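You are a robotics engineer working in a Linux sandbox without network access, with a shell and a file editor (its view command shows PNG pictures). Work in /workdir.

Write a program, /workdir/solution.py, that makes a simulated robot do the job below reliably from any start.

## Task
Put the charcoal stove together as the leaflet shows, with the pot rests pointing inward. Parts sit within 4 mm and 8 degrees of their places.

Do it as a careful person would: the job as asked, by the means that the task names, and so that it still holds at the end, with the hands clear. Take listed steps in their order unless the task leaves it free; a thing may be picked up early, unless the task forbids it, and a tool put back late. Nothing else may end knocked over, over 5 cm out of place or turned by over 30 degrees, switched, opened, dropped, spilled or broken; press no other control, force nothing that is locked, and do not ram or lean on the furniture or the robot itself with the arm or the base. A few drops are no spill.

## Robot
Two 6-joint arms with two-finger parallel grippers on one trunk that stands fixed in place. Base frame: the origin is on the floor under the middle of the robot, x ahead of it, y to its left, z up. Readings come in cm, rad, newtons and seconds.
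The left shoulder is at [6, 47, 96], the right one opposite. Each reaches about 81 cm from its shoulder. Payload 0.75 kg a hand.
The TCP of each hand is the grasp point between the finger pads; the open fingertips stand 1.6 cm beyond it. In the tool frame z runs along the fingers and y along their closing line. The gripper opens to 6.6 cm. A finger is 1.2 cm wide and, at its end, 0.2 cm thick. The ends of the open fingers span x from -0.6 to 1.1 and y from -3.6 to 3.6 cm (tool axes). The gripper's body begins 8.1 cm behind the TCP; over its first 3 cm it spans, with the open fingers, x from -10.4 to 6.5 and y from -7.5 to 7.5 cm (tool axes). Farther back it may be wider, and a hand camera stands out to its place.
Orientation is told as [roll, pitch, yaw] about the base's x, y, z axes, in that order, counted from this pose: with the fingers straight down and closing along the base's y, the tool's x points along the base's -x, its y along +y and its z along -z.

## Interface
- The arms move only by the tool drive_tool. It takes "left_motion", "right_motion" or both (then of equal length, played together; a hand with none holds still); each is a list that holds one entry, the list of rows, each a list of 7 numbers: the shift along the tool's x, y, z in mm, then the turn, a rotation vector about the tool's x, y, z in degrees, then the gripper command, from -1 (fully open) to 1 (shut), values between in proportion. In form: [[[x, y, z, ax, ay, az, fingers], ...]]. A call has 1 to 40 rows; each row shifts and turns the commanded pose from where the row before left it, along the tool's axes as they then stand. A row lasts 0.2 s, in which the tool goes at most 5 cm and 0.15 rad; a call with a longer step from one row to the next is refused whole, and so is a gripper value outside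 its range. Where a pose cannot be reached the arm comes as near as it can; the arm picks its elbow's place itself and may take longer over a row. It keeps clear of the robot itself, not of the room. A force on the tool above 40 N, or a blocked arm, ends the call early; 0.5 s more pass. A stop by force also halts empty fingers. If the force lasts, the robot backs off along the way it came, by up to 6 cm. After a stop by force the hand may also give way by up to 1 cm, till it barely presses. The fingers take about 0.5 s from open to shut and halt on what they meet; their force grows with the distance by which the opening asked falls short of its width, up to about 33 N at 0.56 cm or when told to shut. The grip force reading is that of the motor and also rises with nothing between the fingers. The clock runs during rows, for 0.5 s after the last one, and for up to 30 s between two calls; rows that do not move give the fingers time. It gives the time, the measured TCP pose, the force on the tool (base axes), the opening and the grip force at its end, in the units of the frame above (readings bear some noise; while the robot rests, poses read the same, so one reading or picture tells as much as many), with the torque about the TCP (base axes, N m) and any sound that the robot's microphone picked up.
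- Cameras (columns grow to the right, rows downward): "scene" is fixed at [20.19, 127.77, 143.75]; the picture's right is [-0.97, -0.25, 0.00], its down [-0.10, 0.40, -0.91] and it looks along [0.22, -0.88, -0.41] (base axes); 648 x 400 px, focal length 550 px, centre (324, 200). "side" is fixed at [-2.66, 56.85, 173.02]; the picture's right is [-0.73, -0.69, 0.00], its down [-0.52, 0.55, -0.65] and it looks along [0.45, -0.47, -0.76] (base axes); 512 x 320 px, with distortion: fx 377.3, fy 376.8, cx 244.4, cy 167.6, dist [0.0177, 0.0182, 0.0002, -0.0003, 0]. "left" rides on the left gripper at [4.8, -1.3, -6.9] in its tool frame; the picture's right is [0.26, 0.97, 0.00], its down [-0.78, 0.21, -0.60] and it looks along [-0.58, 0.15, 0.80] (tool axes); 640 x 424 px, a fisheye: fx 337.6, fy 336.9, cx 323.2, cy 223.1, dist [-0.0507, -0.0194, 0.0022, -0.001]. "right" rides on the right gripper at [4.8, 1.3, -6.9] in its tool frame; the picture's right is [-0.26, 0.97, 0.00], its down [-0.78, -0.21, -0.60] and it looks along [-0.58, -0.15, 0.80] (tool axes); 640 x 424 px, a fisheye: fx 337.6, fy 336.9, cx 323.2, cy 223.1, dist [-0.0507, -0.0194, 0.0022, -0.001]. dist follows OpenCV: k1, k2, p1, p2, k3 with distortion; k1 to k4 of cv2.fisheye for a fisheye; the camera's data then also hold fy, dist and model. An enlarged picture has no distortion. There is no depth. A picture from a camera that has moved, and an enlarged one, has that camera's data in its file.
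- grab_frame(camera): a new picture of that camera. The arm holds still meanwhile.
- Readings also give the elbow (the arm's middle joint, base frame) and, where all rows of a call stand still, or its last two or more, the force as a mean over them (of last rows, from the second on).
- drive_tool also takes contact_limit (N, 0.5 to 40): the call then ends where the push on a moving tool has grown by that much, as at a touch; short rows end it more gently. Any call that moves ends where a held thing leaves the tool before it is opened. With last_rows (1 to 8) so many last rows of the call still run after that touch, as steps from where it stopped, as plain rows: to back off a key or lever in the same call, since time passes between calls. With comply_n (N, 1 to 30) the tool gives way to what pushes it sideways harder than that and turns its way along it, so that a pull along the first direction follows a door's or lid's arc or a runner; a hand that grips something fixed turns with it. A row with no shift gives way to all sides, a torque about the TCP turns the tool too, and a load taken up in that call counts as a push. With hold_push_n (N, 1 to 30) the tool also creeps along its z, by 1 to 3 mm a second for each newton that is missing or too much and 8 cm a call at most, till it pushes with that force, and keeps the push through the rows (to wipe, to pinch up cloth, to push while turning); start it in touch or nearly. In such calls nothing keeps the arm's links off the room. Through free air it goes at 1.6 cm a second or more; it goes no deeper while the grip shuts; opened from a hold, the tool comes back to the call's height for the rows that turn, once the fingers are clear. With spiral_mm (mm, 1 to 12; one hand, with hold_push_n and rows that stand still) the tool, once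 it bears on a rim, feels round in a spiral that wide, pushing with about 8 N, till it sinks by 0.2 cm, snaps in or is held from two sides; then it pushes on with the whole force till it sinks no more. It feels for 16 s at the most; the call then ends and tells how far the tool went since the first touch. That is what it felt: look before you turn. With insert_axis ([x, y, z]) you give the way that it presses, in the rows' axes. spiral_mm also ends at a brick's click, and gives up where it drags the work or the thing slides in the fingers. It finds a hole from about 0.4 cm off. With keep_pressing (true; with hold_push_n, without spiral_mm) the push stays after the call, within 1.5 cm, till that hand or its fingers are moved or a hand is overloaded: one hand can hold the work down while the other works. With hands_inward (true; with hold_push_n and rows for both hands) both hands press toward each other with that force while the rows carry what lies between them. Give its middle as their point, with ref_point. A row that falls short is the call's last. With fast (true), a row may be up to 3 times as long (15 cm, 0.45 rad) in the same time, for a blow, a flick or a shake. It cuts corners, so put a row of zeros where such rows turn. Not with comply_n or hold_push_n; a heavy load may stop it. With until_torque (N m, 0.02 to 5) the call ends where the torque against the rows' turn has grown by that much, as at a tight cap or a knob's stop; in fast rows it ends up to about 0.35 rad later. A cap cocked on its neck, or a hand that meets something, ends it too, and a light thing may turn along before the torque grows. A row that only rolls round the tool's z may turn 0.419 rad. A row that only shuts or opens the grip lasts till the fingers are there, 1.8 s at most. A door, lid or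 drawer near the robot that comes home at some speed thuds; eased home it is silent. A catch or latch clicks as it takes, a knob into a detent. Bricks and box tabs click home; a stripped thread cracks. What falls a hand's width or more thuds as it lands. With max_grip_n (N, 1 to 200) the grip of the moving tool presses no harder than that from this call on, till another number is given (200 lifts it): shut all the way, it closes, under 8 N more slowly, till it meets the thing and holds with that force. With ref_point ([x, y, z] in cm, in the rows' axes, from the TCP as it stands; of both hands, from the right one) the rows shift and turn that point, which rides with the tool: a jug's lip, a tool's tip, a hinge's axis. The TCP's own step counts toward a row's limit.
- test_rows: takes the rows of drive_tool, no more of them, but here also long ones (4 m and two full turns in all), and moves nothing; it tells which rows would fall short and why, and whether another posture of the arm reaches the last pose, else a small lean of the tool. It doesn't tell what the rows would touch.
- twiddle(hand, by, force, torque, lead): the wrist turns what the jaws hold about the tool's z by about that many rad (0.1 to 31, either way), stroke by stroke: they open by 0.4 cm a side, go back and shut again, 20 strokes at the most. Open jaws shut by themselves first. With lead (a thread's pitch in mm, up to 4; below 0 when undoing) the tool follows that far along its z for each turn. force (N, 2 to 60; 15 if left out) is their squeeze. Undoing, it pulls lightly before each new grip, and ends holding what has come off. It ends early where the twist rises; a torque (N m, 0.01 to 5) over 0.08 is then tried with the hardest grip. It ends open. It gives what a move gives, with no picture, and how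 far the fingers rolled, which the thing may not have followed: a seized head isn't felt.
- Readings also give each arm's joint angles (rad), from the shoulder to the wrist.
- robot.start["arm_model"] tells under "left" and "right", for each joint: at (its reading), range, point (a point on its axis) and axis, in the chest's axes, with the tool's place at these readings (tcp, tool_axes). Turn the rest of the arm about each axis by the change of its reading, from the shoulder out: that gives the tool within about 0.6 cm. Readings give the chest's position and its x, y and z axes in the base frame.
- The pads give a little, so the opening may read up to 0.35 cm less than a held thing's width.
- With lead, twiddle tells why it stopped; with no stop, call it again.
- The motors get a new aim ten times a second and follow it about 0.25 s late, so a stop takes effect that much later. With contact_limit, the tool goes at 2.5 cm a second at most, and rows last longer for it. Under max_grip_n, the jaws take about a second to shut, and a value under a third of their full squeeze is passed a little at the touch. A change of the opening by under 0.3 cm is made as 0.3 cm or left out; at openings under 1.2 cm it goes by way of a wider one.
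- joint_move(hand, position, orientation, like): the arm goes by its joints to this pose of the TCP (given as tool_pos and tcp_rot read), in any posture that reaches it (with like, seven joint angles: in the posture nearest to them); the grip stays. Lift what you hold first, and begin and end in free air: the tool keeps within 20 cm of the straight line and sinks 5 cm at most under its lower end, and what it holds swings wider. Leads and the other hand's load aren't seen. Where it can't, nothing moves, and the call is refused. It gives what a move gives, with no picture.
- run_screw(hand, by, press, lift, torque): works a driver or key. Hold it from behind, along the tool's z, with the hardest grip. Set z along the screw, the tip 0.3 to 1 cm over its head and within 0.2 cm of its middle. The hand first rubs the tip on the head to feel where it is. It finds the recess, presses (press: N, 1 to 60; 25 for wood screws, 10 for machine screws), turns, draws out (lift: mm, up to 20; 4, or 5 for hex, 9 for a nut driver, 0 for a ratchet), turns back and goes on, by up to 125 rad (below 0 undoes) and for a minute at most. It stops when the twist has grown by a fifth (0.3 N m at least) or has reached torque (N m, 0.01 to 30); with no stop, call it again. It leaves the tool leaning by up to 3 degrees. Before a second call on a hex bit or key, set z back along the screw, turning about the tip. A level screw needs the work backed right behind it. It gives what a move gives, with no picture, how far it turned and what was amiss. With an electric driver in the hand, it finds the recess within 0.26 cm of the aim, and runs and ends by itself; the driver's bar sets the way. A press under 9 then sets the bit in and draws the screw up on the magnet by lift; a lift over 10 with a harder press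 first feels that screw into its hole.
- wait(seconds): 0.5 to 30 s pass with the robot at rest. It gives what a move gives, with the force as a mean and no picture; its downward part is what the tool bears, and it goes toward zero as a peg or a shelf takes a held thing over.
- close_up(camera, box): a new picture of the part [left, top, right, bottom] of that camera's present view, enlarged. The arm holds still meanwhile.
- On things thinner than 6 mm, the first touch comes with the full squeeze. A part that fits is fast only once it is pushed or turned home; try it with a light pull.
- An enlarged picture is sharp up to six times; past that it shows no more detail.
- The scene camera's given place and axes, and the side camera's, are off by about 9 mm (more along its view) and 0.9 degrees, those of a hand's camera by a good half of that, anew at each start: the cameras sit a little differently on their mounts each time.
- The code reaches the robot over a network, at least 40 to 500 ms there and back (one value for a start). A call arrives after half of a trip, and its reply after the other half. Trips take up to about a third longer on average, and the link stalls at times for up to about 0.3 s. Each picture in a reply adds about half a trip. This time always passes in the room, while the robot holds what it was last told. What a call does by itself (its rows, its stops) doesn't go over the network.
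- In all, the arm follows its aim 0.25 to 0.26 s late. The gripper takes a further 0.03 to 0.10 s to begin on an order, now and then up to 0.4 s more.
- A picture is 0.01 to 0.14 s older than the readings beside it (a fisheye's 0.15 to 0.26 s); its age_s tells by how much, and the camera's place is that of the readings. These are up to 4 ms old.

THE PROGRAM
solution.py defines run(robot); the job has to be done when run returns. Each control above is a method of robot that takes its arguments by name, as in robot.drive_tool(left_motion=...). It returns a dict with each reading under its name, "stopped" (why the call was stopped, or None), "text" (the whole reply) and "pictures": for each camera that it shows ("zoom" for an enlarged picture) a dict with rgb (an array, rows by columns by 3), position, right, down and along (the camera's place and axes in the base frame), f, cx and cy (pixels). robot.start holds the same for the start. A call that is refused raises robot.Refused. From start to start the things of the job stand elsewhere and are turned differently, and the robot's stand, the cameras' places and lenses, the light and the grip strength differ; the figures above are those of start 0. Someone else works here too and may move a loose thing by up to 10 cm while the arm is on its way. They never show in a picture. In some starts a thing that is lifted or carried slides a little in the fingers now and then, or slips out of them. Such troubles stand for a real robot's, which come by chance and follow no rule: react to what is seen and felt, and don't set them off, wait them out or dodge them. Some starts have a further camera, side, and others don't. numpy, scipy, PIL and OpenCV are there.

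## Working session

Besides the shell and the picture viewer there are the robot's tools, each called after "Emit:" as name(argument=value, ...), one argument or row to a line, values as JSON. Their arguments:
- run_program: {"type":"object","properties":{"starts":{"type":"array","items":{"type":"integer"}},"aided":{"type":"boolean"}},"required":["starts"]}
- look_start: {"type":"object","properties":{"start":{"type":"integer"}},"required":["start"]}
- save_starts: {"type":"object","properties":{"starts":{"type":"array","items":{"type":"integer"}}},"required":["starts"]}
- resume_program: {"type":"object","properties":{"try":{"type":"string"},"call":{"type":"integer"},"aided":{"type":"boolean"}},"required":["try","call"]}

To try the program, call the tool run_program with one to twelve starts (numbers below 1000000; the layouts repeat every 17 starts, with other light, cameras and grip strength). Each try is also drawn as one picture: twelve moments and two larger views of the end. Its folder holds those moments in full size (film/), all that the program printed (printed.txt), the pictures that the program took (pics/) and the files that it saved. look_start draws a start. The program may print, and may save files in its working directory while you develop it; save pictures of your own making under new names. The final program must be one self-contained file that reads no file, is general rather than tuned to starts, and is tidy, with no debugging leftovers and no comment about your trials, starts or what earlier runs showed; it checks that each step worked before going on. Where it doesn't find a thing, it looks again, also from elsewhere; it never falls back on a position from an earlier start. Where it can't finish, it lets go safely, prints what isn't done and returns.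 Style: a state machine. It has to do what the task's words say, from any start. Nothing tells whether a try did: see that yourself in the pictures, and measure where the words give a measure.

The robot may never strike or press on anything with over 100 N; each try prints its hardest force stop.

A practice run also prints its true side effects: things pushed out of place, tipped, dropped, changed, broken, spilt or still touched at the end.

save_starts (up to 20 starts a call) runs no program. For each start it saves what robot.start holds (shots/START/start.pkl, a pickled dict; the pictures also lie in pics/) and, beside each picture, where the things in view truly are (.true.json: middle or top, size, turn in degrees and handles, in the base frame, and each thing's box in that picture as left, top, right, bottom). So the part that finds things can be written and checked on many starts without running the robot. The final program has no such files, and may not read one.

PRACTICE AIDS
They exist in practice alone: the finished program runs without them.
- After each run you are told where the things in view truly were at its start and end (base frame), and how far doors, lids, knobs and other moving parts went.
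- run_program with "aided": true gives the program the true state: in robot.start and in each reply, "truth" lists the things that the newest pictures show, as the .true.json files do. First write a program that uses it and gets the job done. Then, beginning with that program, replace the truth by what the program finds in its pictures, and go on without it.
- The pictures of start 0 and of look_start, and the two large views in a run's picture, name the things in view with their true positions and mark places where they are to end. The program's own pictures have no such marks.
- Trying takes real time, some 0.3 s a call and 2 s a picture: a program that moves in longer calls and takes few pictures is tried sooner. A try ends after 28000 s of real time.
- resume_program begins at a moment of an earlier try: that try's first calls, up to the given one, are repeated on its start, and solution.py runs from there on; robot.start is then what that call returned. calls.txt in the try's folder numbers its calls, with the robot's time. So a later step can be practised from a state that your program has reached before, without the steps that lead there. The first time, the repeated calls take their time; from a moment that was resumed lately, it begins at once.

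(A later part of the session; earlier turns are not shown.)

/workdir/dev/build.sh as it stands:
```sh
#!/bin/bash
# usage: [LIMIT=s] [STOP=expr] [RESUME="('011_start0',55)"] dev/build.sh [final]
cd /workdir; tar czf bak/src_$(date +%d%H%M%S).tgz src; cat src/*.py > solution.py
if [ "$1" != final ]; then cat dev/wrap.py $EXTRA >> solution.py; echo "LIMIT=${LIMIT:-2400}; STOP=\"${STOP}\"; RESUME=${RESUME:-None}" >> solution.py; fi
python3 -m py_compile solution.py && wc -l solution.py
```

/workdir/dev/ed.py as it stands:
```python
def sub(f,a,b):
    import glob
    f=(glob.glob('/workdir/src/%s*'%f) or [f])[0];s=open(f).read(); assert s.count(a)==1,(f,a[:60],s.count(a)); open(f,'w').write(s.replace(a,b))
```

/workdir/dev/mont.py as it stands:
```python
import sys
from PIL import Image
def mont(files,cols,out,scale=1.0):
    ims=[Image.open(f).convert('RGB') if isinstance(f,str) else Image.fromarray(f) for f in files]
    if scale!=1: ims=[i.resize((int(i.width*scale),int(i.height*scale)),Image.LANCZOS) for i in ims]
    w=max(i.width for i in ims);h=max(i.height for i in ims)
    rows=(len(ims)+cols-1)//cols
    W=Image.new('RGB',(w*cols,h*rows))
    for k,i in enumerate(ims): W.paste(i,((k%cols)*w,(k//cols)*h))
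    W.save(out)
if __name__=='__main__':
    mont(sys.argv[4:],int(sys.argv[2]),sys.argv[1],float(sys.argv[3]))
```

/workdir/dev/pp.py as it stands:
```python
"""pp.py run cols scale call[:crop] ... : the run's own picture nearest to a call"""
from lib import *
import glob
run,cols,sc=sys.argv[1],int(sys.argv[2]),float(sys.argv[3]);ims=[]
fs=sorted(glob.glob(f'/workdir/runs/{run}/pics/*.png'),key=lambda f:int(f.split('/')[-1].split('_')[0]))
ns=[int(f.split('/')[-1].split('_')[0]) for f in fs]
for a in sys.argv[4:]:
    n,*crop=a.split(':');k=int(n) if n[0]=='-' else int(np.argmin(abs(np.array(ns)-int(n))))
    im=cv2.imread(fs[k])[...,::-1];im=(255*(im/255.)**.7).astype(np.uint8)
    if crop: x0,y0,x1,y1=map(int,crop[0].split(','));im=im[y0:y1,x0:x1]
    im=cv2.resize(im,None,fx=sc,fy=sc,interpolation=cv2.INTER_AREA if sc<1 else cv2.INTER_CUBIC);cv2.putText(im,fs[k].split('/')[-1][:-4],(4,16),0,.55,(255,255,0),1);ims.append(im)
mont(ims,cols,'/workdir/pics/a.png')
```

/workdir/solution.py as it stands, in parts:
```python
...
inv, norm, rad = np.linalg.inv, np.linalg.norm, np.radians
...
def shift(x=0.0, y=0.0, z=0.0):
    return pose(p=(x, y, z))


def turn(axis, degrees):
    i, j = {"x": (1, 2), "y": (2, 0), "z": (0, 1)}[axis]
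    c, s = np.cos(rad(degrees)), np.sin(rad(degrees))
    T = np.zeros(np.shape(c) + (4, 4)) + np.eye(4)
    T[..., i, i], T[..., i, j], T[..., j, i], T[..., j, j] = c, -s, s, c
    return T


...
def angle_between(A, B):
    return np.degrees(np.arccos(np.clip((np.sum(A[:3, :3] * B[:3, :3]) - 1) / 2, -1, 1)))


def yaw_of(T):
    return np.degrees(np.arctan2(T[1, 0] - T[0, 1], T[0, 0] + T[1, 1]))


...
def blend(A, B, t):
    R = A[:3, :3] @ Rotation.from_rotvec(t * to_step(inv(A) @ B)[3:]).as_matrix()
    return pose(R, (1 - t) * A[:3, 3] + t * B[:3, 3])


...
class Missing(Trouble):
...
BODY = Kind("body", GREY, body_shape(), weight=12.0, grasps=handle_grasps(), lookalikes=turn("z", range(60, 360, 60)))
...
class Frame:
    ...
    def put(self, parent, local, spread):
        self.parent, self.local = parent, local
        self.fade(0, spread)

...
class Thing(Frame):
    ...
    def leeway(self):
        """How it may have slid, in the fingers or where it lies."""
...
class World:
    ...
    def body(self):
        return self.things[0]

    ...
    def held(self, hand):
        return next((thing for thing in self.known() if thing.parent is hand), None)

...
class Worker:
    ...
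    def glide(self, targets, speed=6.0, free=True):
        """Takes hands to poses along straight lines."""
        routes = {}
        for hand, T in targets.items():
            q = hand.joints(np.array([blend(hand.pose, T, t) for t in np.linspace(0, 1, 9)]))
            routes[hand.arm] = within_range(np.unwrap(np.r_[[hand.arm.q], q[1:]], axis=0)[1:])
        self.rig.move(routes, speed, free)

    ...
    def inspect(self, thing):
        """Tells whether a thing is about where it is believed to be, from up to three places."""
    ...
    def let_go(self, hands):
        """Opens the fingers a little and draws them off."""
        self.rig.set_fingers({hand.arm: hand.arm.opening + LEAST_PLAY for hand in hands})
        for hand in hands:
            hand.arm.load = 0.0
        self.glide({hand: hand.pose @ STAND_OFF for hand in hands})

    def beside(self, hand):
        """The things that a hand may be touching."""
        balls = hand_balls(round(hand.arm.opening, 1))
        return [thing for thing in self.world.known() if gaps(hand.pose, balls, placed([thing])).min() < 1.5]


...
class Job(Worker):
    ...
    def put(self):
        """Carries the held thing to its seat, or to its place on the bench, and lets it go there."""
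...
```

View /workdir/pics/a.png

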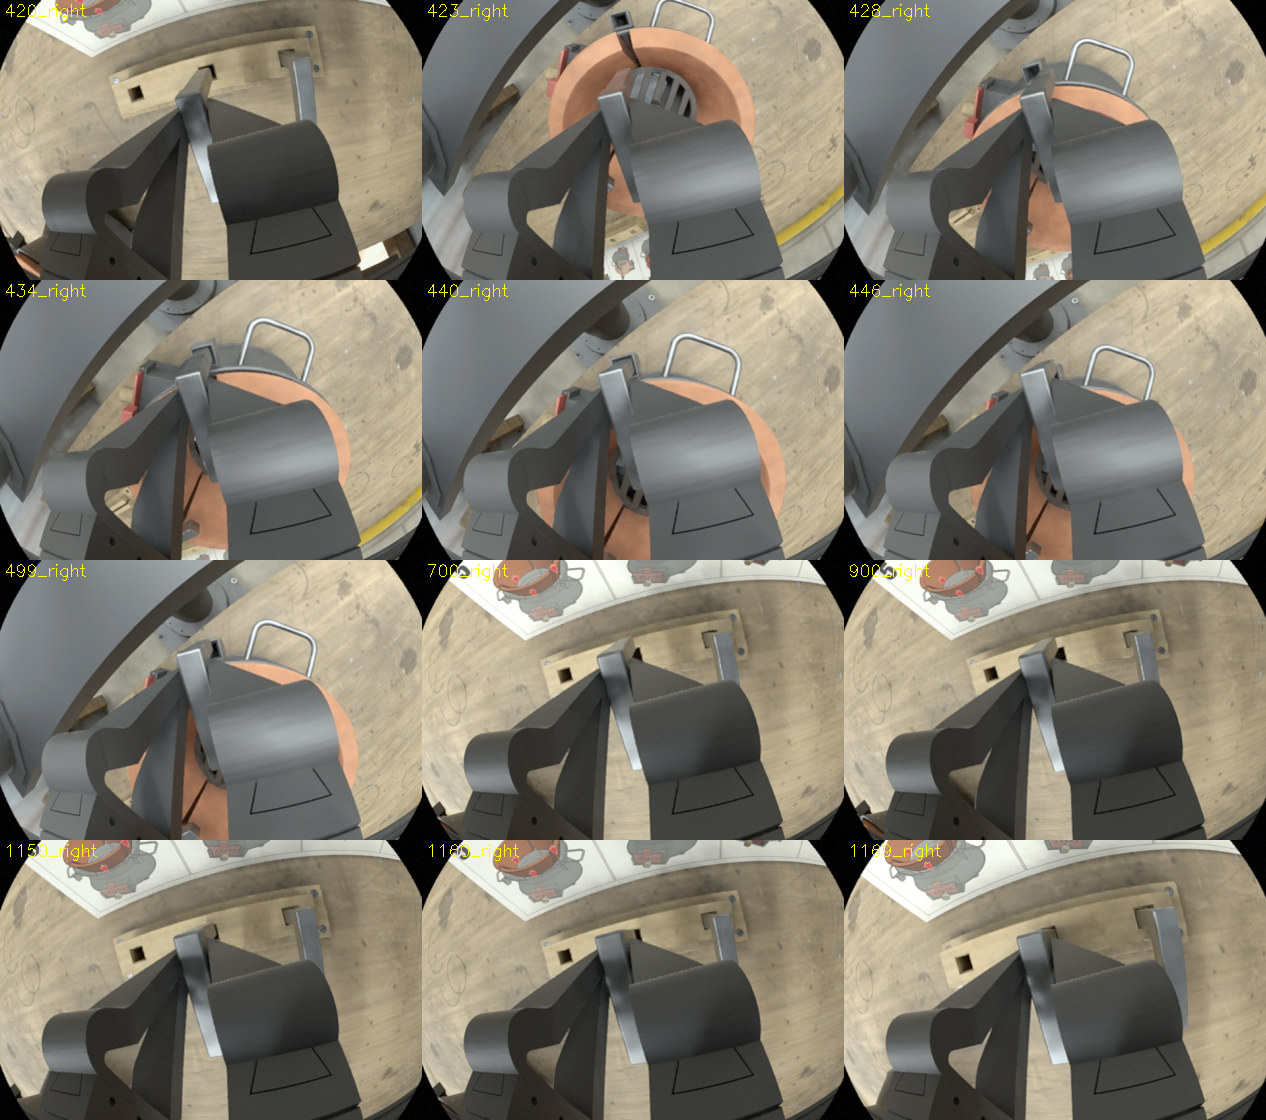

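```bash
cd /workdir && cp solution.py bak/final_031.py && cat > dev/t.py <<'EOF'
from ed import sub
sub('90','''        self.body_way = None
        for T, share, free in ([(hover @ start, 0.5, True)]
                               + [(hover @ blend(start, station, t), 0.5, False) for t in np.linspace(0, 1, 6)]
                               + [(station, 0, False)]):
            for hand in hands:
                hand.arm.load = share * BODY.weight
            self.glide({hand: T @ holds[hand] for hand in hands}, 4, free)
            body.put(world.bench, shift(*T[:2, 3]) @ turn("z", yaw_of(T)), body.leeway())
        self.let_go(hands)
        if not self.inspect(body):
            raise Missing(body)
        self.body_placed = norm((body.pose - station)[:3, 3]) < 1.5 and angle_between(body.pose, station) < 6
        return self.choose
''','''        self.body_way, body.doubtful = None, True
        try:
            for T, share, free in ([(hover @ start, 0.5, True)]
                                   + [(hover @ blend(start, station, t), 0.5, False) for t in np.linspace(0, 1, 6)]
                                   + [(station, 0, False)]):
                for hand in hands:
                    hand.arm.load = share * BODY.weight
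                self.glide({hand: T @ holds[hand] for hand in hands}, 4, free)
        finally:
            T = blend(*(hand.pose @ inv(holds[hand]) for hand in hands), 0.5)
            body.put(world.bench, shift(*T[:2, 3]) @ turn("z", yaw_of(T)), body.leeway())
        self.let_go(hands)
        body.doubtful = not self.inspect(body)
        self.body_placed = (not body.doubtful and norm((body.pose - station)[:3, 3]) < 1.5
                            and angle_between(body.pose, station) < 6)
        return self.check
''')
sub('90','''            if not world.held(hand) and self.beside(hand):
''','''            if not world.held(hand) and (hand.arm.asked_opening == 0 or self.beside(hand)):
''')
EOF
dev/py t.py && LIMIT=3600 dev/build.sh && cat dev/wrap.py && cat dev/s.sh
```

```text
2537 solution.py


# ================= dev wrapper
import os, time, pickle, threading, traceback
cv2.setNumThreads(1)
np.set_printoptions(precision=2, suppress=True, linewidth=200)
class Spy:
    def __init__(s, r, n=0): s.r, s.start, s.Refused, s.n, s.t, s.truth, s.last = r, r.start, r.Refused, n, 0, [], {}
    def __getattr__(s, name):
        def call(**k):
            rep = getattr(s.r, name)(**k); s.n += 1; s.t = rep.get('time', s.t)
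            if name == 'grab_frame': s.truth = rep.pop('truth', []); s.pic = rep['pictures'][k['camera']]
            else: s.last = rep
            if rep['stopped'] or 'as far as' in rep['text']:
                a = k.get('hand') or ('left' if 'left_motion' in k else 'right')
                LOG('!!', name, a, rep.get(a + '_tool_pos'), rep.get(a + '_joint angles'), rep['stopped'], [v for key, v in rep.items() if 'as far' in key])
            for key in rep:
                if 'sound' in key or 'heard' in key: LOG('!! sound', rep[key])
            return rep
        return call
_log = open('log.txt', 'w'); _rec = open('views.pkl', 'wb'); _mov = open('moves.pkl', 'wb'); _t0 = time.time()
def LOG(*a): print('%d %.0fs' % (SPY.n, SPY.t), *a, file=_log, flush=True)
def _st(T): s = to_step(T); return '[%.2f %.2f %.2f|%.1f %.1f %.1f]' % (*s[:3], *np.degrees(s[3:]))
def _mid(th, T): return _st(shift(*-th.kind.middle) @ T @ shift(*th.kind.middle))
def _patch(c, n):
    def deco(f):
        old = getattr(c, n); setattr(c, n, functools.wraps(old)(lambda *a, **k: f(old, *a, **k)))
    return deco
_merits = []; _best = best_match
def best_match(*a): m = _best(*a); _merits.append(m.worth); return m
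_off = off_course
def off_course(*a): r = _off(*a); LOG('   off beside %.2f short %.2f' % r); return r
def _snap(W, h, tag): pickle.dump((SPY.n, tag, h.name, h.arm.opening, h.camera.local, h.pose, [(x.kind.name, isinstance(x.kind, Rack), x.seen_from(h.camera)[0]) for x in W.known()]), _rec); _rec.flush()
@_patch(World, 'view')
def _(old, W, h):
    v = old(W, h); pickle.dump((SPY.n, 'pic', {**SPY.pic, 'rgb': cv2.imencode('.jpg', v.rgb, [cv2.IMWRITE_JPEG_QUALITY, 96, cv2.IMWRITE_JPEG_SAMPLING_FACTOR, cv2.IMWRITE_JPEG_SAMPLING_FACTOR_444])[1]}, h.wood, SPY.truth), _rec); _snap(W, h, 'before'); return v
@_patch(World, 'measure')
def _(old, W, h, v, x, *a):
    _merits.clear(); A = x.seen_from(h.camera)[0]; r = old(W, h, v, x, *a); _snap(W, h, 'after')
    if r is not None or x.kind is BODY or x.parent is h: LOG('   see', h.name[0], x.kind.name, r, np.array(_merits), _mid(x, inv(A) @ x.seen_from(h.camera)[0]), 'grip' + _st(shift(-.35, 0, -1) @ x.local @ JOB.plan.grasp @ shift(.35, 0, 1)) if x.parent is h else '')
    return r
@_patch(World, 'find')
def _(old, W, h, v, x, *a):
    r = old(W, h, v, x, *a)
    if r[0] > .4: LOG('   find', h.name[0], x.kind.name, '%.2f' % r[0], apply(r[2], x.kind.middle), round(yaw_of(r[2])), round(tilt_of(r[2])))
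    return r
@_patch(Hunt, 'finds')
def _(old, H):
    r = old(H); LOG('HUNT', H.kind.name, H.point.round(), H.reach, *['%.1f%s@%s/%.0f' % (w, M.round(2), apply(T, H.kind.middle).round(1), tilt_of(T)) for w, M, T in r[:2]]); return r
@_patch(World, 'calibrate')
def _(old, W, h): _merits.clear(); old(W, h); LOG('CALIB', h.name, h.calibrated, np.array(_merits))
@_patch(World, 'settle')
def _(old, W, h, *a): old(W, h, *a); _snap(W, h, 'after')
@_patch(Rig, 'move')
def _(old, R, routes, *a, **k):
    pre = {arm: (arm.q.copy(), arm.lag.copy()) for arm in routes}; old(R, routes, *a, **k)
    for arm, q in routes.items(): pickle.dump((SPY.n, arm.name, *pre[arm], np.atleast_2d(q)[-1], arm.joints(arm.command), arm.q, arm.heading, arm.load, a, SPY.last[arm.name + '_ft_force'], SPY.last[arm.name + '_ft_torque']), _mov); _mov.flush()
    for arm, q in routes.items(): LOG('  move', arm.name[0], arm.read_pose[:3, 3].round(1), 'err', (arm.read_pose - arm.tool(np.atleast_2d(q)[-1]))[:3, 3], 'F', np.round(SPY.last[arm.name + '_ft_force']))
@_patch(Rig, 'set_fingers')
def _(old, R, o, *a): old(R, o, *a); LOG('  fingers', [(a.name[0], round(float(v), 2), a.opening, SPY.last[a.name + '_gripper_force']) for a, v in o.items()])
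def _state(old, J):
    W = J.world; p = J.plan
    J.rig.robot = W.robot = J.mishaps = None
    class P(pickle.Pickler):
        def persistent_id(s, o):
            if isinstance(o, Kind): return 'LAID_OUT[%d]' % LAID_OUT.index(o) if isinstance(o, Rack) else [n for n, k in globals().items() if k is o][0]
            if isinstance(o, type) and globals().get(o.__name__) is o: return o.__name__
            if isinstance(o, Exception): return 'None'
    with open('state_%d.pkl' % SPY.n, 'ab') as f: P(f).dump((old.__name__, J.__dict__))
    J.rig.robot = W.robot = SPY; J.mishaps = Trouble, SPY.Refused
    LOG('STATE', old.__name__, '(%.0f real %.0f cpu)' % (time.time() - _t0, time.process_time()), *((p.thing.kind.name, p.hand.name, 'to', 'body' if p.base is W.body else 'BENCH', apply(p.way[-1], p.thing.kind.middle).round(), 'cost %.1f' % p.cost, 'at', p.thing.middle.round(1), 'tilt %.0f' % (180 - tilt_of(p.thing.pose @ p.grasp)), p.grasp[:3, 3].round(1)) if old.__name__ == 'pick' else ()))
    if STOP and eval(STOP, globals(), dict(state=old.__name__, J=J, W=W, p=p)): return None
    dd = [x for x in W.things if x.doubtful or old.__name__ == 'review']
    try: r = old(J)
    except J.mishaps as e: LOG('TROUBLE', e); raise
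    if old.__name__ in ('check', 'review'):
        for x in dd:
            if x.parent is W.body: LOG(old.__name__.upper(), x.kind.name, x.seat, _mid(x, inv(nearest_seat(x)[1]) @ x.local))
    if old.__name__ in ('survey', 'move_body'): LOG('WORLD %.2f' % W.bench.pose[2, 3], *['%s(%.1f %.1f %.0f)' % (x.kind.name[:5], *x.middle[:2], yaw_of(x.pose)) for x in W.known()])
    return r
for _n in 'survey choose shove pick put slide_pan centre_lining check move_body review recover'.split(): _patch(Job, _n)(_state)
def run(robot):
    global SPY, JOB
    dog = threading.Timer(LIMIT, lambda: (print('WATCHDOG', flush=True), os._exit(3))); dog.daemon = True; dog.start()
    SPY = Spy(robot, RESUME[1] if RESUME else 0); JOB = Job(SPY)
    if RESUME:
        class U(pickle.Unpickler):
            def persistent_load(s, i): return eval(i)
        name, d = U(open('/workdir/runs/%s/state_%d.pkl' % RESUME, 'rb')).load()
        JOB.__dict__.update(d); JOB.rig.robot = JOB.world.robot = SPY; JOB.mishaps = Trouble, SPY.Refused; Job.survey = getattr(Job, name)
    try: JOB.run()
    except Exception: traceback.print_exc(-4); LOG('CRASH', traceback.format_exc())
    LOG('END (%.0f real %.0f cpu)' % (time.time() - _t0, time.process_time())); dog.cancel()
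#!/bin/bash
# s.sh run [from to] : outline, or all lines in a call range
f=/workdir/runs/$1/log.txt
if [ -z "$2" ]; then grep -a "HUNT\|CHECK\|REVIEW\|STATE shove\|STATE pick\|STATE move\|STATE slide\|TROUBLE\|CRASH\|END\|sound" $f | sed -E 's/\([0-9]+ real [0-9]+ cpu\) //; s/STATE //; s/ +/ /g; s/, approached as.*//; s/; the commanded.*//' | cut -c1-130
else awk -v a=$2 -v b=$3 '$1>=a && $1<=b' $f | grep -a -v "${4:-zzzz}" | sed -E 's/\([0-9]+ real [0-9]+ cpu\)//; s/ +/ /g; s/\[ /[/g; s/-0\.00?\b/0/g; s/\b0\.00?\b/0/g; s/\b0\././g' | cut -c1-150; fi
```

Emit:
run_program(
  starts=[47,44],
  aided=true,
)

```text
start 47: the program ran to its end; ended at 644 s after 467 calls; force stops 0; side effects: none; picture: runs/032_start47/film.png
truly, at the start (base frame, cm): ash pan middle [35.8, -23.2, 75.2], turned -81.0 degrees; air shutter middle [37.0, -35.0, 78.9], turned -90.0 degrees; cast grate middle [39.3, 25.4, 75.2], turned -99.0 degrees; clay lining middle [56.6, 26.3, 77.8], turned 97.0 degrees; clay lining middle [51.0, 42.5, 77.8], turned 142.0 degrees; clay lining middle [31.2, 43.2, 77.8], turned 27.0 degrees; pot rest middle [53.4, -24.0, 78.5], turned 0.0 degrees; pot rest middle [53.4, -30.0, 78.5], turned 0.0 degrees; pot rest middle [53.4, -36.0, 78.5], turned 0.0 degrees; stove body middle [53.5, 0.0, 81.3], turned -90.0 degrees
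truly, at the end (base frame, cm): ash pan middle [29.3, -8.2, 77.4], turned -55.0 degrees; air shutter middle [25.3, -11.0, 79.9], turned 125.0 degrees; cast grate middle [35.4, -4.0, 83.2], turned 125.0 degrees; clay lining middle [34.7, 2.4, 86.4], turned 95.0 degrees; clay lining middle [41.2, -6.7, 86.4], turned -24.0 degrees; clay lining middle [30.1, -7.5, 86.4], turned -145.0 degrees; pot rest middle [36.1, -12.5, 88.7], turned -85.0 degrees; pot rest middle [27.6, -0.3, 88.7], turned 155.0 degrees; pot rest middle [42.4, 1.0, 88.7], turned 35.0 degrees
The stove is put together.

start 44: the program ran to its end; ended at 831 s after 566 calls; force stops 0; side effects: none; picture: runs/032_start44/film.png
truly, at the start (base frame, cm): ash pan middle [34.0, -16.5, 75.2], turned -85.0 degrees; air shutter middle [37.0, -30.0, 78.9], turned -90.0 degrees; cast grate middle [30.5, 3.5, 75.2], turned -98.0 degrees; clay lining middle [60.5, 32.2, 77.8], turned -68.0 degrees; clay lining middle [45.6, 50.6, 77.8], turned 87.0 degrees; clay lining middle [39.0, 35.1, 77.8], turned -5.0 degrees; pot rest middle [53.4, -19.0, 78.5], turned 0.0 degrees; pot rest middle [53.4, -25.0, 78.5], turned 0.0 degrees; pot rest middle [53.4, -31.0, 78.5], turned 0.0 degrees; stove body middle [53.5, 5.0, 81.3], turned -90.0 degrees
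truly, at the end (base frame, cm): ash pan middle [30.7, -0.3, 77.4], turned -127.0 degrees; air shutter middle [26.7, 2.9, 79.9], turned 54.0 degrees; cast grate middle [36.7, -4.4, 83.2], turned 53.0 degrees; clay lining middle [36.0, -11.0, 86.4], turned -97.0 degrees; clay lining middle [31.4, -0.7, 86.4], turned 143.0 degrees; clay lining middle [42.6, -1.8, 86.4], turned 24.0 degrees; pot rest middle [28.9, -8.0, 88.7], turned -156.0 degrees; pot rest middle [43.7, -9.6, 88.7], turned -36.0 degrees; pot rest middle [37.6, 4.0, 88.7], turned 84.0 degrees
Trouble: stopped in row 6 (right hand): the held thing left the tool; the commanded pose is now the measured one
Trouble: stopped in row 5 (right hand): the held thing left the tool; the commanded pose is now the measured one
Trouble: the fingers don't get round the grate
Trouble: stopped in row 11 (right hand): the held thing left the tool; the commanded pose is now the measured one
The stove is put together.
```

```bash
cd /workdir && dev/py pp.py 031_start47 4 2 417:220,90,380,250 420:220,90,380,250 428:220,70,380,230 430:220,70,380,230 432:220,70,380,230 434:220,70,380,230 436:220,70,380,230 438:220,70,380,230 440:220,70,380,230 442:220,70,380,230 444:220,70,380,230 446:220,70,380,230; dev/s.sh 032_start47 | tail -22
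```

```text
327 454s CHECK lining 0 [-0.20 0.11 0.04|0.0 0.3 -0.7]
327 454s CHECK lining 2 [-0.07 -0.04 0.03|0.0 -0.2 0.8]
327 454s CHECK lining 1 [-0.10 -0.10 0.08|0.6 -0.2 0.2]
327 454s pick pot rest right to body [-4. -8. 15.] cost 0.4 at [ 54.1 -23.9 78.5] tilt 3 [-1. 0. 7.]
367 507s CHECK pot rest 2 [-0.13 -0.07 -0.08|1.1 -2.2 -0.0]
367 507s pick pot rest right to body [-4. 8. 15.] cost 0.5 at [ 54. -29.8 78.6] tilt 13 [-1.2 0. 6.9]
417 567s CHECK pot rest 1 [-0.03 -0.07 0.03|0.9 -0.4 0.3]
417 567s CHECK pot rest 2 [-0.16 -0.06 -0.04|1.2 -2.7 -0.2]
417 567s pick pot rest right to body [ 9. 0. 15.] cost 1.9 at [ 54. -35.7 78.4] tilt 23 [-3.1 0. 6.8]
459 623s CHECK pot rest 0 [-0.09 0.06 -0.20|-0.7 -1.4 -0.3]
459 623s CHECK pot rest 1 [-0.01 -0.07 -0.01|1.3 -0.3 -0.2]
459 623s CHECK pot rest 2 [-0.17 -0.07 -0.06|1.5 -2.7 -0.3]
465 633s REVIEW lining 0 [-0.20 0.09 0.02|-0.2 0.4 -0.9]
465 633s REVIEW lining 2 [-0.09 -0.12 0.10|0.2 -0.5 0.9]
465 633s REVIEW lining 1 [-0.08 -0.16 0.11|0.5 -0.2 -0.2]
465 633s REVIEW grate 0 [0.05 0.10 -0.11|0.2 -0.2 -0.3]
465 633s REVIEW ash pan 0 [-0.02 -0.05 0.01|-0.1 0.2 -0.1]
465 633s REVIEW shutter 0 [0.11 0.07 0.15|-0.3 0.0 -0.2]
465 633s REVIEW pot rest 0 [-0.11 0.04 -0.04|-0.7 -1.7 -0.0]
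465 633s REVIEW pot rest 1 [-0.02 -0.07 -0.09|1.5 -0.6 -0.5]
465 633s REVIEW pot rest 2 [-0.15 -0.04 0.04|1.4 -2.7 -1.3]
467 644s END (705 real 65 cpu)
```

View /workdir/pics/a.png

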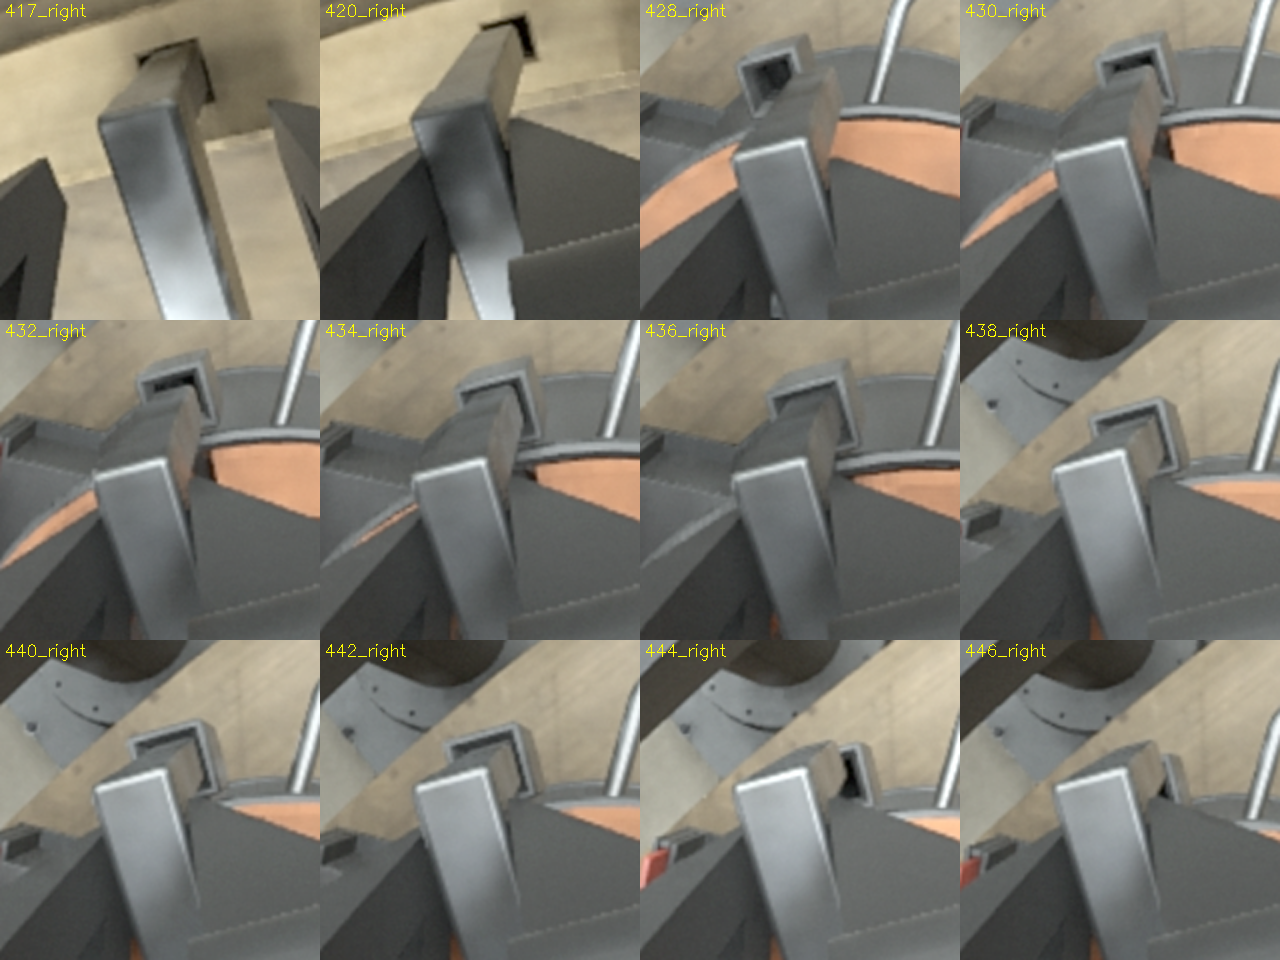

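```bash
cd /workdir && cat src/60_world.py; cat dev/lib.py
```

```text
# ---------------------------------------------------------------- where things are

PINCH = shift(0.35, 0, 1)  # where the pads press, in the tool's frame


class Belief:
    """One Kalman filter over the errors of all frames."""

    def __init__(self):
        self.frames, self.covariance = [], np.zeros((0, 0))

    def add(self, frame, spread):
        self.frames.append(frame)
        self.covariance = np.pad(self.covariance, (0, 6))
        self.covariance[-6:, -6:] = spread
        return slice(len(self.covariance) - 6, len(self.covariance))

    def correct(self, frame, viewpoint, seen, noise):
        """Takes in that one frame was seen to have this pose in another."""
        made = np.zeros(len(self.covariance))
        for _ in range(3):
            expected, slope = frame.seen_from(viewpoint)
            shared = self.covariance @ slope.T
            gain = shared @ inv(slope @ shared + noise)
            changes = gain @ (to_step(inv(expected) @ seen) + slope @ made) - made
            made += changes
            for one, change in zip(self.frames, changes.reshape(-1, 6)):
                one.nudge(change)
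        self.covariance -= gain @ shared.T
        self.covariance = (self.covariance + self.covariance.T) / 2


class Frame:
    """An uncertain pose within a parent frame."""

    def __init__(self, belief, parent, local, spread):
        self.belief, self.parent, self.local = belief, parent, local
        self.slots = belief.add(self, spread)

    @property
    def pose(self):
        return self.parent.pose @ self.local if self.parent else self.local

    def slope(self):
        """How the filter's errors move this frame, in its own axes."""
        slope = np.zeros((6, len(self.belief.covariance)))
        slope[:, self.slots] = np.eye(6)
        return slope + adjoint(inv(self.local)) @ self.parent.slope() if self.parent else slope

    def nudge(self, step):
        self.local = self.local @ to_pose(step)

    def seen_from(self, frame):
        T = inv(frame.pose) @ self.pose
        return T, self.slope() - adjoint(inv(T)) @ frame.slope()

    def loosen(self, spread):
        self.belief.covariance[self.slots, self.slots] += spread

    def fade(self, kept, spread):
        self.belief.covariance[self.slots] *= kept
        self.belief.covariance[:, self.slots] *= kept
        self.loosen((1 - kept ** 2) * spread)

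    def put(self, parent, local, spread):
        self.parent, self.local = parent, local
        self.fade(0, spread)

    def hand_to(self, parent):
        local, slope = self.seen_from(parent)
        change = np.eye(len(self.belief.covariance))
        change[self.slots] = slope
        self.belief.covariance = change @ self.belief.covariance @ change.T
        self.parent, self.local = parent, local


class Wrist(Frame):
    """The tool as the joints' readings give it, each with an offset that is learnt."""

    def __init__(self, belief, arm):
        super().__init__(belief, None, None, np.diag([0.02, 0.02, 0.02, 0.05, 0.05, 0.06]) ** 2)
        self.arm, self.offsets = arm, np.zeros(6)

    @property
    def pose(self):
        return self.arm.tool(self.arm.q + self.offsets)

    def slope(self):
        return adjoint(pose(self.pose[:3, :3].T)) @ self.arm.jacobian(self.arm.q + self.offsets) @ super().slope()

    def nudge(self, step):
        self.offsets = self.offsets + step


class Hand(Frame):
    """The tool where it truly is, with its camera."""
    SLACK = doubt(0.12, 0.3)

    def __init__(self, belief, arm):
        super().__init__(belief, Wrist(belief, arm), np.eye(4), self.SLACK)
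        self.arm, self.name = arm, arm.name
        self.camera = Frame(belief, self, np.eye(4), doubt(0.45, 0.5))
        self.wood, self.calibrated = None, False

    def catch_up(self):
        kept = np.exp(-0.01 - self.arm.travel / 0.8)
        self.local, self.arm.travel = to_pose(kept * to_step(self.local)), 0.0
        self.fade(kept, self.SLACK)

    def joints(self, T):
        return self.arm.joints(T @ inv(self.local)) - self.parent.offsets

    def tool(self, q):
        return self.arm.tool(q + self.parent.offsets) @ self.local


class Thing(Frame):
    """It is lost until it has been found; seat tells which of its kind's seats it has been seen in."""

    def __init__(self, kind, parent):
        super().__init__(parent.belief, parent, shift(50), np.zeros((6, 6)))
        self.kind, self.seat, self.fittings, self.setbacks = kind, None, 0, 0
        self.lost, self.doubtful, self.strayed = True, False, False

    @property
    def middle(self):
        return apply(self.pose, self.kind.middle)

    def leeway(self):
        """How it may have slid, in the fingers or where it lies."""
        if isinstance(self.parent, Hand):
            return carried(inv(self.local) @ PINCH, doubt(0.35, 0.08, 0.35, 2.5, 10, 2.5))
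        if self.parent.parent:
            return upright_doubt(self.kind, self.pose, 0.3, 4)
        return upright_doubt(self.kind, self.pose, 0.8, 0.8, 0.02, 0.2, 0.2, 6)


def upright_doubt(kind, T, *sizes):
    """A covariance about a thing's middle, in the room's axes, told in the thing's own frame."""
    return carried(pose(T[:3, :3].T, kind.middle), doubt(*sizes))


ALLOWED, NEAR = 0.4, 1.0  # how far off its seat a part counts as fitted, and as taking that seat up
SURE = 0.58  # the merit from which a find counts
DECK_EDGE = (17.8, 83.5)  # x and z of the front edge of the deck that the arms stand on


class World:
    """Keeps track of the hands and the things by looking."""
    MATCH_NOISE = doubt(0.015, 0.3)
    SEARCHED = np.mgrid[19:82:1.5, -66:75:1.5, 0:1].reshape(3, -1).T

    def __init__(self, robot, arms):
        self.robot, self.belief = robot, Belief()
        self.hands = [Hand(self.belief, arm) for arm in arms]
        self.bench = Frame(self.belief, None, shift(z=75), doubt(0, 0, 1.5, 0, 0, 0))
        self.things = [Thing(kind, self.bench) for kind in LAID_OUT]
        self.fence, self.off_bench, self.on_bench = np.array([[1.0, 0, -62]]), None, None

    def all(self, kind):
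        return [thing for thing in self.things if thing.kind is kind]

    @property
    def body(self):
        return self.things[0]

    def known(self, *but):
        return [thing for thing in self.things
                if not thing.lost and thing not in but and not (thing.parent is self.body and self.body.lost)]

    def other(self, hand):
        return self.hands[hand is self.hands[0]]

    def loose(self, kind):
        return [thing for thing in self.all(kind) if thing.seat is None]

    def free_seats(self, kind):
        return sorted(set(range(len(kind.seats))) - {thing.seat for thing in self.all(kind)})

    def doubt_fitted(self, kinds):
        """Asks for a new look at the parts of these kinds in the body, and gives them."""
        parts = [thing for thing in self.known() if thing.parent is self.body and thing.kind in kinds]
        for part in parts:
            part.loosen(part.kind.play / 4)
            part.doubtful = True
        return parts

    def niches(self, thing):
        """The poses in the body and in a stand that a thing may have slid into."""
        kind = thing.kind
        poses = [self.body.pose @ seat @ T for seat in kind.seats for T in (shift(), kind.way[-1])]
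        poses += [stand.pose @ T for rack in RACKS if rack.part is kind for stand in self.all(rack.stand)
                  for T in rack.places]
        return [T for T in poses if all(norm(apply(T, kind.middle) - other.middle) > 1 for other in self.known(thing))]

    def locked(self, thing):
        """Whether a part in the body is kept there by a later one."""
        return any(other.seat is not None for other in self.all(LOCKED_BY.get(thing.kind)))

    def held(self, hand):
        return next((thing for thing in self.known() if thing.parent is hand), None)

    def chart(self, views):
        """Notes where the bench is bare, and draws a fence round that, the robot and the things."""
        spots, votes, benches = apply(self.bench.pose, self.SEARCHED), 0, []
        for hand, q, view in views:
            back = inv(hand.tool(q) @ hand.camera.local)
            benches.append((view, back @ self.bench.pose))
            shown = view.shows(apply(back, spots), apply(back @ hand.camera.pose, self.screens(hand)))
            votes += shown * np.where(view.read(view.colours, view.project(apply(back, spots))) == WOOD, 1, -1)
        things = np.concatenate([apply(thing.pose, thing.kind.points) for thing in self.known()])[:, :2]
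        off = (votes <= 0) & (KDTree(things).query(spots[:, :2])[0] > 2.5)
        for outward, ends in ((-X, (-50 * Y, 50 * Y)), (Y, (32 * X, 75 * X)), (-Y, (32 * X, 75 * X))):
            least = max(thing.middle @ outward for thing in self.known()) + 3
            off |= self.SEARCHED @ outward > bench_edge(benches, np.linspace(*ends, 100), outward, least)
        self.off_bench = self.SEARCHED[off]
        handy = self.SEARCHED[(abs(self.SEARCHED - (46, 3, 0)) < (16, 58, 1)).all(1)]
        self.on_bench = handy[KDTree(self.off_bench).query(handy)[0] > 6]
        shoulders = [hand.arm.shoulder[:2] for hand in self.hands]
        self.fence = ConvexHull(np.r_[things, self.on_bench[:, :2], shoulders]).equations

    def headroom(self, points):
        """How clear points are of the bench, the robot's trunk and whatever may stand beyond the fence."""
        beyond = (points[..., :2] @ self.fence[:, :2].T + self.fence[:, 2]).max(-1)
        floor = self.bench.local[2, 3] + np.clip(1.5 * (beyond - 3), 0, 26)
        posts = [np.maximum(norm(offset[..., :2], axis=-1), offset[..., 2]) - 8
                 for offset in (points - hand.arm.shoulder for hand in self.hands)]
        return np.min([points[..., 2] - floor, (points[..., ::2] - DECK_EDGE).max(-1), *posts], axis=0)

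    def picture(self, hand):
        return self.robot.grab_frame(camera=hand.name)["pictures"][hand.name]

    def calibrate(self, hand):
        """Finds how the camera sits by the open fingers, and the colour of the bench below."""
        view = View(self.picture(hand))
        guess = inv(view.pose) @ hand.arm.read_pose
        match = best_match(view, fingers_shape(FULLY_OPEN), guess, carried(inv(guess), doubt(0.5, 0.5)),
                           np.zeros((0, 3, 3)), 6)
        hand.camera.put(hand, inv(match.pose), carried(match.pose, doubt(0.02, 0.4)))
        view.cover(apply(match.pose, fingers_shape(FULLY_OPEN).triangles), 4)
        ahead = self.SEARCHED[(abs(self.SEARCHED - (48, 0, 0)) < (14, 55, 1)).all(1)]
        hand.wood = view.commonest_chroma(apply(inv(view.pose) @ self.bench.pose, ahead))
        hand.calibrated = match.score > 0.7

    def view(self, hand):
        hand.catch_up()
        view = View(self.picture(hand), hand.wood)
        view.cover(apply(inv(hand.camera.local), fingers_shape(round(hand.arm.opening, 1)).triangles), 4)
        return view

    def screens(self, hand, *but):
        back = inv(hand.camera.pose)
        return np.concatenate([np.zeros((0, 3, 3))] + [apply(back @ thing.pose, thing.kind.shape.triangles)
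                                                       for thing in self.known(*but)])

    def look(self, hand, things):
        """Takes a picture; tells of each thing whether it was seen where it should be, or None if out of sight."""
        view = self.view(hand)
        return [self.measure(hand, view, thing) for thing in things]

    def measure(self, hand, view, thing):
        guess, slope = thing.seen_from(hand.camera)
        screens = self.screens(hand, thing)
        trace = Trace(view, thing.kind.shape, guess, screens, 300)
        if trace.length < 120:
            return None
        spread = slope @ self.belief.covariance @ slope.T + carried(shift(*trace.points.mean(0)), self.MATCH_NOISE)
        match = best_match(view, thing.kind.shape, guess, spread, screens)
        if match.worth < 0.65 or match.surprise > 15:
            moved = best_match(view, thing.kind.shape, guess, spread + thing.leeway(), screens, 5)
            if moved.worth_beside(match) > max(match.worth + (0.13 if thing.parent is hand else 0.07), 0.5):
                thing.loosen(thing.leeway())
                match = moved
        if match.worth < 0.45 or (match.worth < 0.62 and thing.parent is not hand
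                                  and colour_share(view, thing.kind, match.pose, screens, 0) < 0.5):
            return False if trace.length > max(300, 35 * thing.kind.radius) else None
        self.take_in(hand, thing, match)
        return True

    def find_swung(self, hand, view, thing):
        """Looks for a held thing that has swung far round in the fingers."""
        swings = PINCH @ turn("y", np.arange(-135, 136, 15)) @ inv(PINCH)
        match = max((best_match(view, thing.kind.shape, guess, thing.leeway(), self.screens(hand, thing), 2)
                     for guess in inv(hand.camera.local) @ swings @ thing.local),
                    key=lambda match: match.worth * (match.length > 300))
        found = match.worth > 0.65 and match.length > 300
        if found:
            thing.put(hand, hand.camera.local @ match.pose, thing.leeway())
            self.take_in(hand, thing, match)
        return found

    def take_in(self, hand, thing, match):
        about_middle = functools.partial(carried, shift(*match.middle))
        spread = inv(match.information + inv(about_middle(doubt(3, 20))))
        self.belief.correct(thing, hand.camera, match.pose @ to_pose(spread @ match.gradient),
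                            2 * spread + about_middle(self.MATCH_NOISE))

    def unexplained(self, hand, view, kind, screens, alike):
        """The pixels of a thing's colour that the known things alike don't account for, and those that tell nothing.

        Patches much too wide for the thing count as the room behind the bench.
        """
        eye = inv(self.bench.pose) @ hand.camera.pose
        falls = -view.rays(np.indices(view.size).T) @ eye[2, :3]
        girth = np.median(kind.high - kind.low) * view.focal[0] * np.maximum(falls, 0.05) / eye[2, 3]
        known = view.shadow(screens, 1)
        patches = ndimage.label(ndimage.binary_opening((view.colours == WOOD) | known, iterations=2) & ~view.covered)[0]
        bare = (np.bincount(patches.ravel())[patches] > 1500) & (patches > 0)
        blind = view.covered | view.shadow(alike, 1) | (clearance(clearance(bare) > girth) < girth)
        return (view.colours == kind.colour) & ~blind, blind

    def guesses(self, hand, view, kind, screens, spots):
        """Poses on the bench at which the thing would lie on its colour, with little of that colour around it."""
        mask, blind = self.unexplained(hand, view, kind, screens, screens)
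        near = clearance(mask)
        inside, around = np.where(blind, 0.45, np.exp(-near / 6)), np.where(blind, 0.3, mask)
        bench = inv(hand.camera.pose) @ self.bench.pose
        middles = apply(bench, spots + kind.middle * Z)
        pixels, size = view.project(middles), view.focal[0] * kind.radius / norm(middles, axis=1)
        spots = spots[(view.read(near, pixels) < 0.4 * size) & ~view.read(view.covered, pixels)]
        origins, found = apply(bench, spots)[:, None], []
        for lie in turn("z", np.arange(0, 360 // len(kind.twins), 15)) @ kind.lies[0]:
            T = pose(bench[:3, :3]) @ lie
            points, normals = origins + apply(T, kind.skin[::3]), kind.skin_normals[::3] @ T[:3, :3].T
            centres = points.mean(1, keepdims=True)
            outward = np.cross(unit(centres), np.cross(points - centres + normals, unit(centres)))
            weights = dot(outward, outward)
            fit = (view.read(inside, view.project(points)).mean(1) - 0.8 / weights.sum(1)
                   * dot(weights, view.read(around, view.project(points + 2 * unit(outward)))))
            for _ in range(min(3, len(fit))):
                best = spots[fit.argmax()]
                found.append((fit.max(), shift(*best) @ lie))
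                fit[norm(spots - best, axis=1) < kind.radius] = -1
        found.sort(key=lambda guess: -guess[0])
        return [T for fit, T in found[:14] if fit > max(0.35, found[0][0] - 0.25)]

    def find(self, hand, view, thing, spots):
        """Looks for an upright thing at spots on the bench; gives the merit, the match and its pose there."""
        bench, slope = self.bench.seen_from(hand.camera)
        kind, screens, eye = thing.kind, self.screens(hand, thing), inv(bench)[:3, 3]

        def tried(local):
            guess = bench @ local
            spread = (upright_doubt(kind, local, 10, 10, 0.05, 0.3, 0.3, 8)
                      + carried(inv(local), slope @ self.belief.covariance @ slope.T))
            sideways = view.flow(guess, kind.middle[None])[1][0] * norm(apply(guess, kind.middle)) / view.focal[0]
            spread = inv(inv(spread) + sideways.T @ sideways / 1.3 ** 2)
            for start in likely_poses(view, kind.shape, guess, spread, screens, 1):
                match = Match(view, kind.shape, start, guess, 2 * spread, screens)
                if match.length > 150:
                    shown = view.shows(apply(match.pose, kind.skin), screens).mean()
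                    yield (merit(view, kind, match, screens) * min(1, 0.4 + shown), match,
                           laid_flat(kind, inv(bench) @ match.pose, local, eye))

        found = [one for local in self.guesses(hand, view, kind, screens, spots) for one in tried(local)]
        if found:
            best = max(found, key=first)[2]
            found += [one for other in kind.lookalikes for one in tried(best @ other)]
        return max(found, key=first, default=(0.0, None, None))

    def settle(self, hand, thing, match, local):
        """Takes in that a thing was found on the bench."""
        thing.put(self.bench, local, upright_doubt(thing.kind, local, 20, 20, 0.03, 0.2, 0.2, 45))
        thing.lost = False
        self.take_in(hand, thing, match)

    def regain(self, thing, T):
        """Takes in that a lost part was found at a pose."""
        points = apply(inv(self.body.pose) @ T, thing.kind.points)
        parent = self.body if norm(points.mean(0)[:2]) < 14 and points[:, 2].min() > 1.7 else self.bench
        thing.put(parent, inv(parent.pose) @ T, upright_doubt(thing.kind, T, 0.3, 0.3, 0.2, 2, 2, 3))
        thing.lost, thing.strayed = False, True

    def unpack(self, rack):
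        """From here on a stand and the parts in it are things of their own."""
        kind, rack.kind = rack.kind, rack.kind.stand
        for place in kind.places:
            part = Thing(kind.part, rack)
            part.put(rack, place, upright_doubt(kind.part, place, 0.15, 3))
            part.lost = False
            self.things.append(part)


def bench_edge(views, line, outward, least):
    """How far outward of a line the bench ends: at the first long straight edge that the views agree on."""
    distances, total, seen = least + np.arange(0, 45, 0.5), 0, 0
    lines = line + np.linspace(-3, 3, 9)[:, None, None] * np.linspace(-outward, outward, len(line))
    for view, bench in views:
        pixels = view.project(apply(bench, lines + distances[:, None, None, None] * outward))
        tone, shown = np.log(view.read(view.tone, pixels)), ~view.read(view.covered, pixels)
        contrast, shown = norm(tone[2:] - tone[:-2], axis=-1), shown[2:] & shown[:-2]
        strength = shown * contrast ** 2 / (contrast ** 2 + 0.12 ** 2)
        total += ndimage.maximum_filter1d(strength.sum(2).max(1), 3)
        seen += shown.sum(2).max(1)
    score = total / (seen + 50)
    return distances[1 + np.argmax(score > 0.82 * score.max())]


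def colour_share(view, kind, T, screens, reach):
    """How much of a thing at a pose before the camera lies within some pixels of its colour."""
    points = apply(T, kind.skin)
    seen = view.shows(points, np.r_[apply(T, kind.shape.triangles), screens])
    right = (view.read(view.colour_gaps[kind.colour], view.project(points[seen])) <= reach).sum()
    return min(1.0, (right + 2) / (0.8 * seen.sum() + 2))


def merit(view, kind, match, screens):
    """A match's score, lessened where the thing would lie on the wrong colour."""
    return match.score * colour_share(view, kind, match.pose, screens, 2.5) - 0.003 * match.surprise


def laid_flat(kind, T, like, eye):
    """The pose nearest to T, as seen from the eye, in which the thing lies on the bench as it does in another."""
    level = turn("z", yaw_of(T @ inv(like))) @ like
    here, seen = apply(level, kind.middle), apply(T, kind.middle)
    return shift(*(eye + (seen - eye) * (here[2] - eye[2]) / (seen[2] - eye[2]) - here)) @ level


def nearest_seat(thing):
    """The seat that a thing in the body is nearest to, and the thing's pose in it."""
    kind = thing.kind
    return min(((seat, T @ twin) for seat, T in enumerate(kind.seats) for twin in kind.twins),
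               key=lambda seat: norm(apply(seat[1] - thing.local, kind.points)))


def sits_at(thing, T, within=None):
    """Whether a thing is within some cm of a pose, or else within its kind's margin; a cm counts as 20 degrees."""
    offset = max(norm(apply(thing.local - T, thing.kind.middle)), angle_between(T, thing.local) / 20)
    return offset < (within or thing.kind.margin)


def seat_of(thing, within=None):
    """The seat that a thing sits well in, if any."""
    if thing.lost or getattr(thing.parent, "kind", None) is not BODY:
        return None
    seat, T = nearest_seat(thing)
    return seat if sits_at(thing, T, within) else None


def in_bay(lining):
    return seat_of(lining, NEAR) is not None and tilt_of(lining.local) < 3


def in_mouth(pan):
    """Whether the pan, given in the body's frame, lies far enough in the mouth to be slid on."""
    return (abs((pan.local - PAN.seats[0])[:3, 3]) < (7, 1, 1)).all() and angle_between(pan.local, PAN.seats[0]) < 12
"""loads src/*.py for offline use"""
import sys,pickle,glob,json,time,os
for _f in sorted(glob.glob('/workdir/src/*.py')): exec(compile(open(_f).read(),_f,'exec'))
sys.path.insert(0,'/workdir/dev')
from mont import mont
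np.set_printoptions(precision=2,suppress=True,linewidth=200)
NONE=np.zeros((0,3,3))
def bright(v,sc=1): return cv2.resize((255*(v.rgb/255)**.65).astype(np.uint8),None,fx=sc,fy=sc,interpolation=cv2.INTER_CUBIC)
def draw(im,v,sh,T,screens=NONE,col=(0,255,0)):
    sc=im.shape[0]/v.rgb.shape[0]
    for u,w in np.rint((Trace(v,sh,T,screens,3000).pixels+.5)*sc-.5).astype(int):
        if 0<=w<im.shape[0] and 0<=u<im.shape[1]: im[w,u]=col
    return im
def truth(s):
    out={}
    for f in glob.glob(f'/workdir/shots/{s}/pics/*.true.json'):
        for t in json.load(open(f))['things']: out[tuple(t['centre'])]=t
    return list(out.values())
def unpack(p):
    return {**p,'rgb':cv2.imdecode(p['rgb'],1)} if p['rgb'].ndim<3 else p
def records(run):
    out={}
    with open(f'/workdir/runs/{run}/views.pkl','rb') as f:
        for _ in range(100000):
            try: r=pickle.load(f)
            except Exception: break
            out.setdefault(r[0],{})[r[1]]=r[2:]
    return out
def kind_of(name,rack=False): return [k for k in [*LAID_OUT,*LEAFLET,SHUTTER_STAND,REST_STAND] if k.name==name and isinstance(k,Rack)==rack][0]
def view_of(rec):
    v=View(unpack(rec['pic'][0]),rec['pic'][1]);h,op,cam=rec['before'][:3]
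    v.cover(apply(inv(cam),fingers_shape(round(op,1)).triangles),4);return v
def load_state(run,n):
    class U(pickle.Unpickler):
        def persistent_load(s,i): return eval(i)
    name,d=U(open(f'/workdir/runs/{run}/state_{n}.pkl','rb')).load();J=Job.__new__(Job);J.__dict__.update(d);return name,J
def moves(run):
    out=[]
    with open(f'/workdir/runs/{run}/moves.pkl','rb') as f:
        for _ in range(100000):
            try: out.append(pickle.load(f))
            except Exception: break
    return out
_st0=pickle.load(open('/workdir/shots/0/start.pkl','rb'));ARMS={n:Arm(n,_st0) for n in('right','left')}
```

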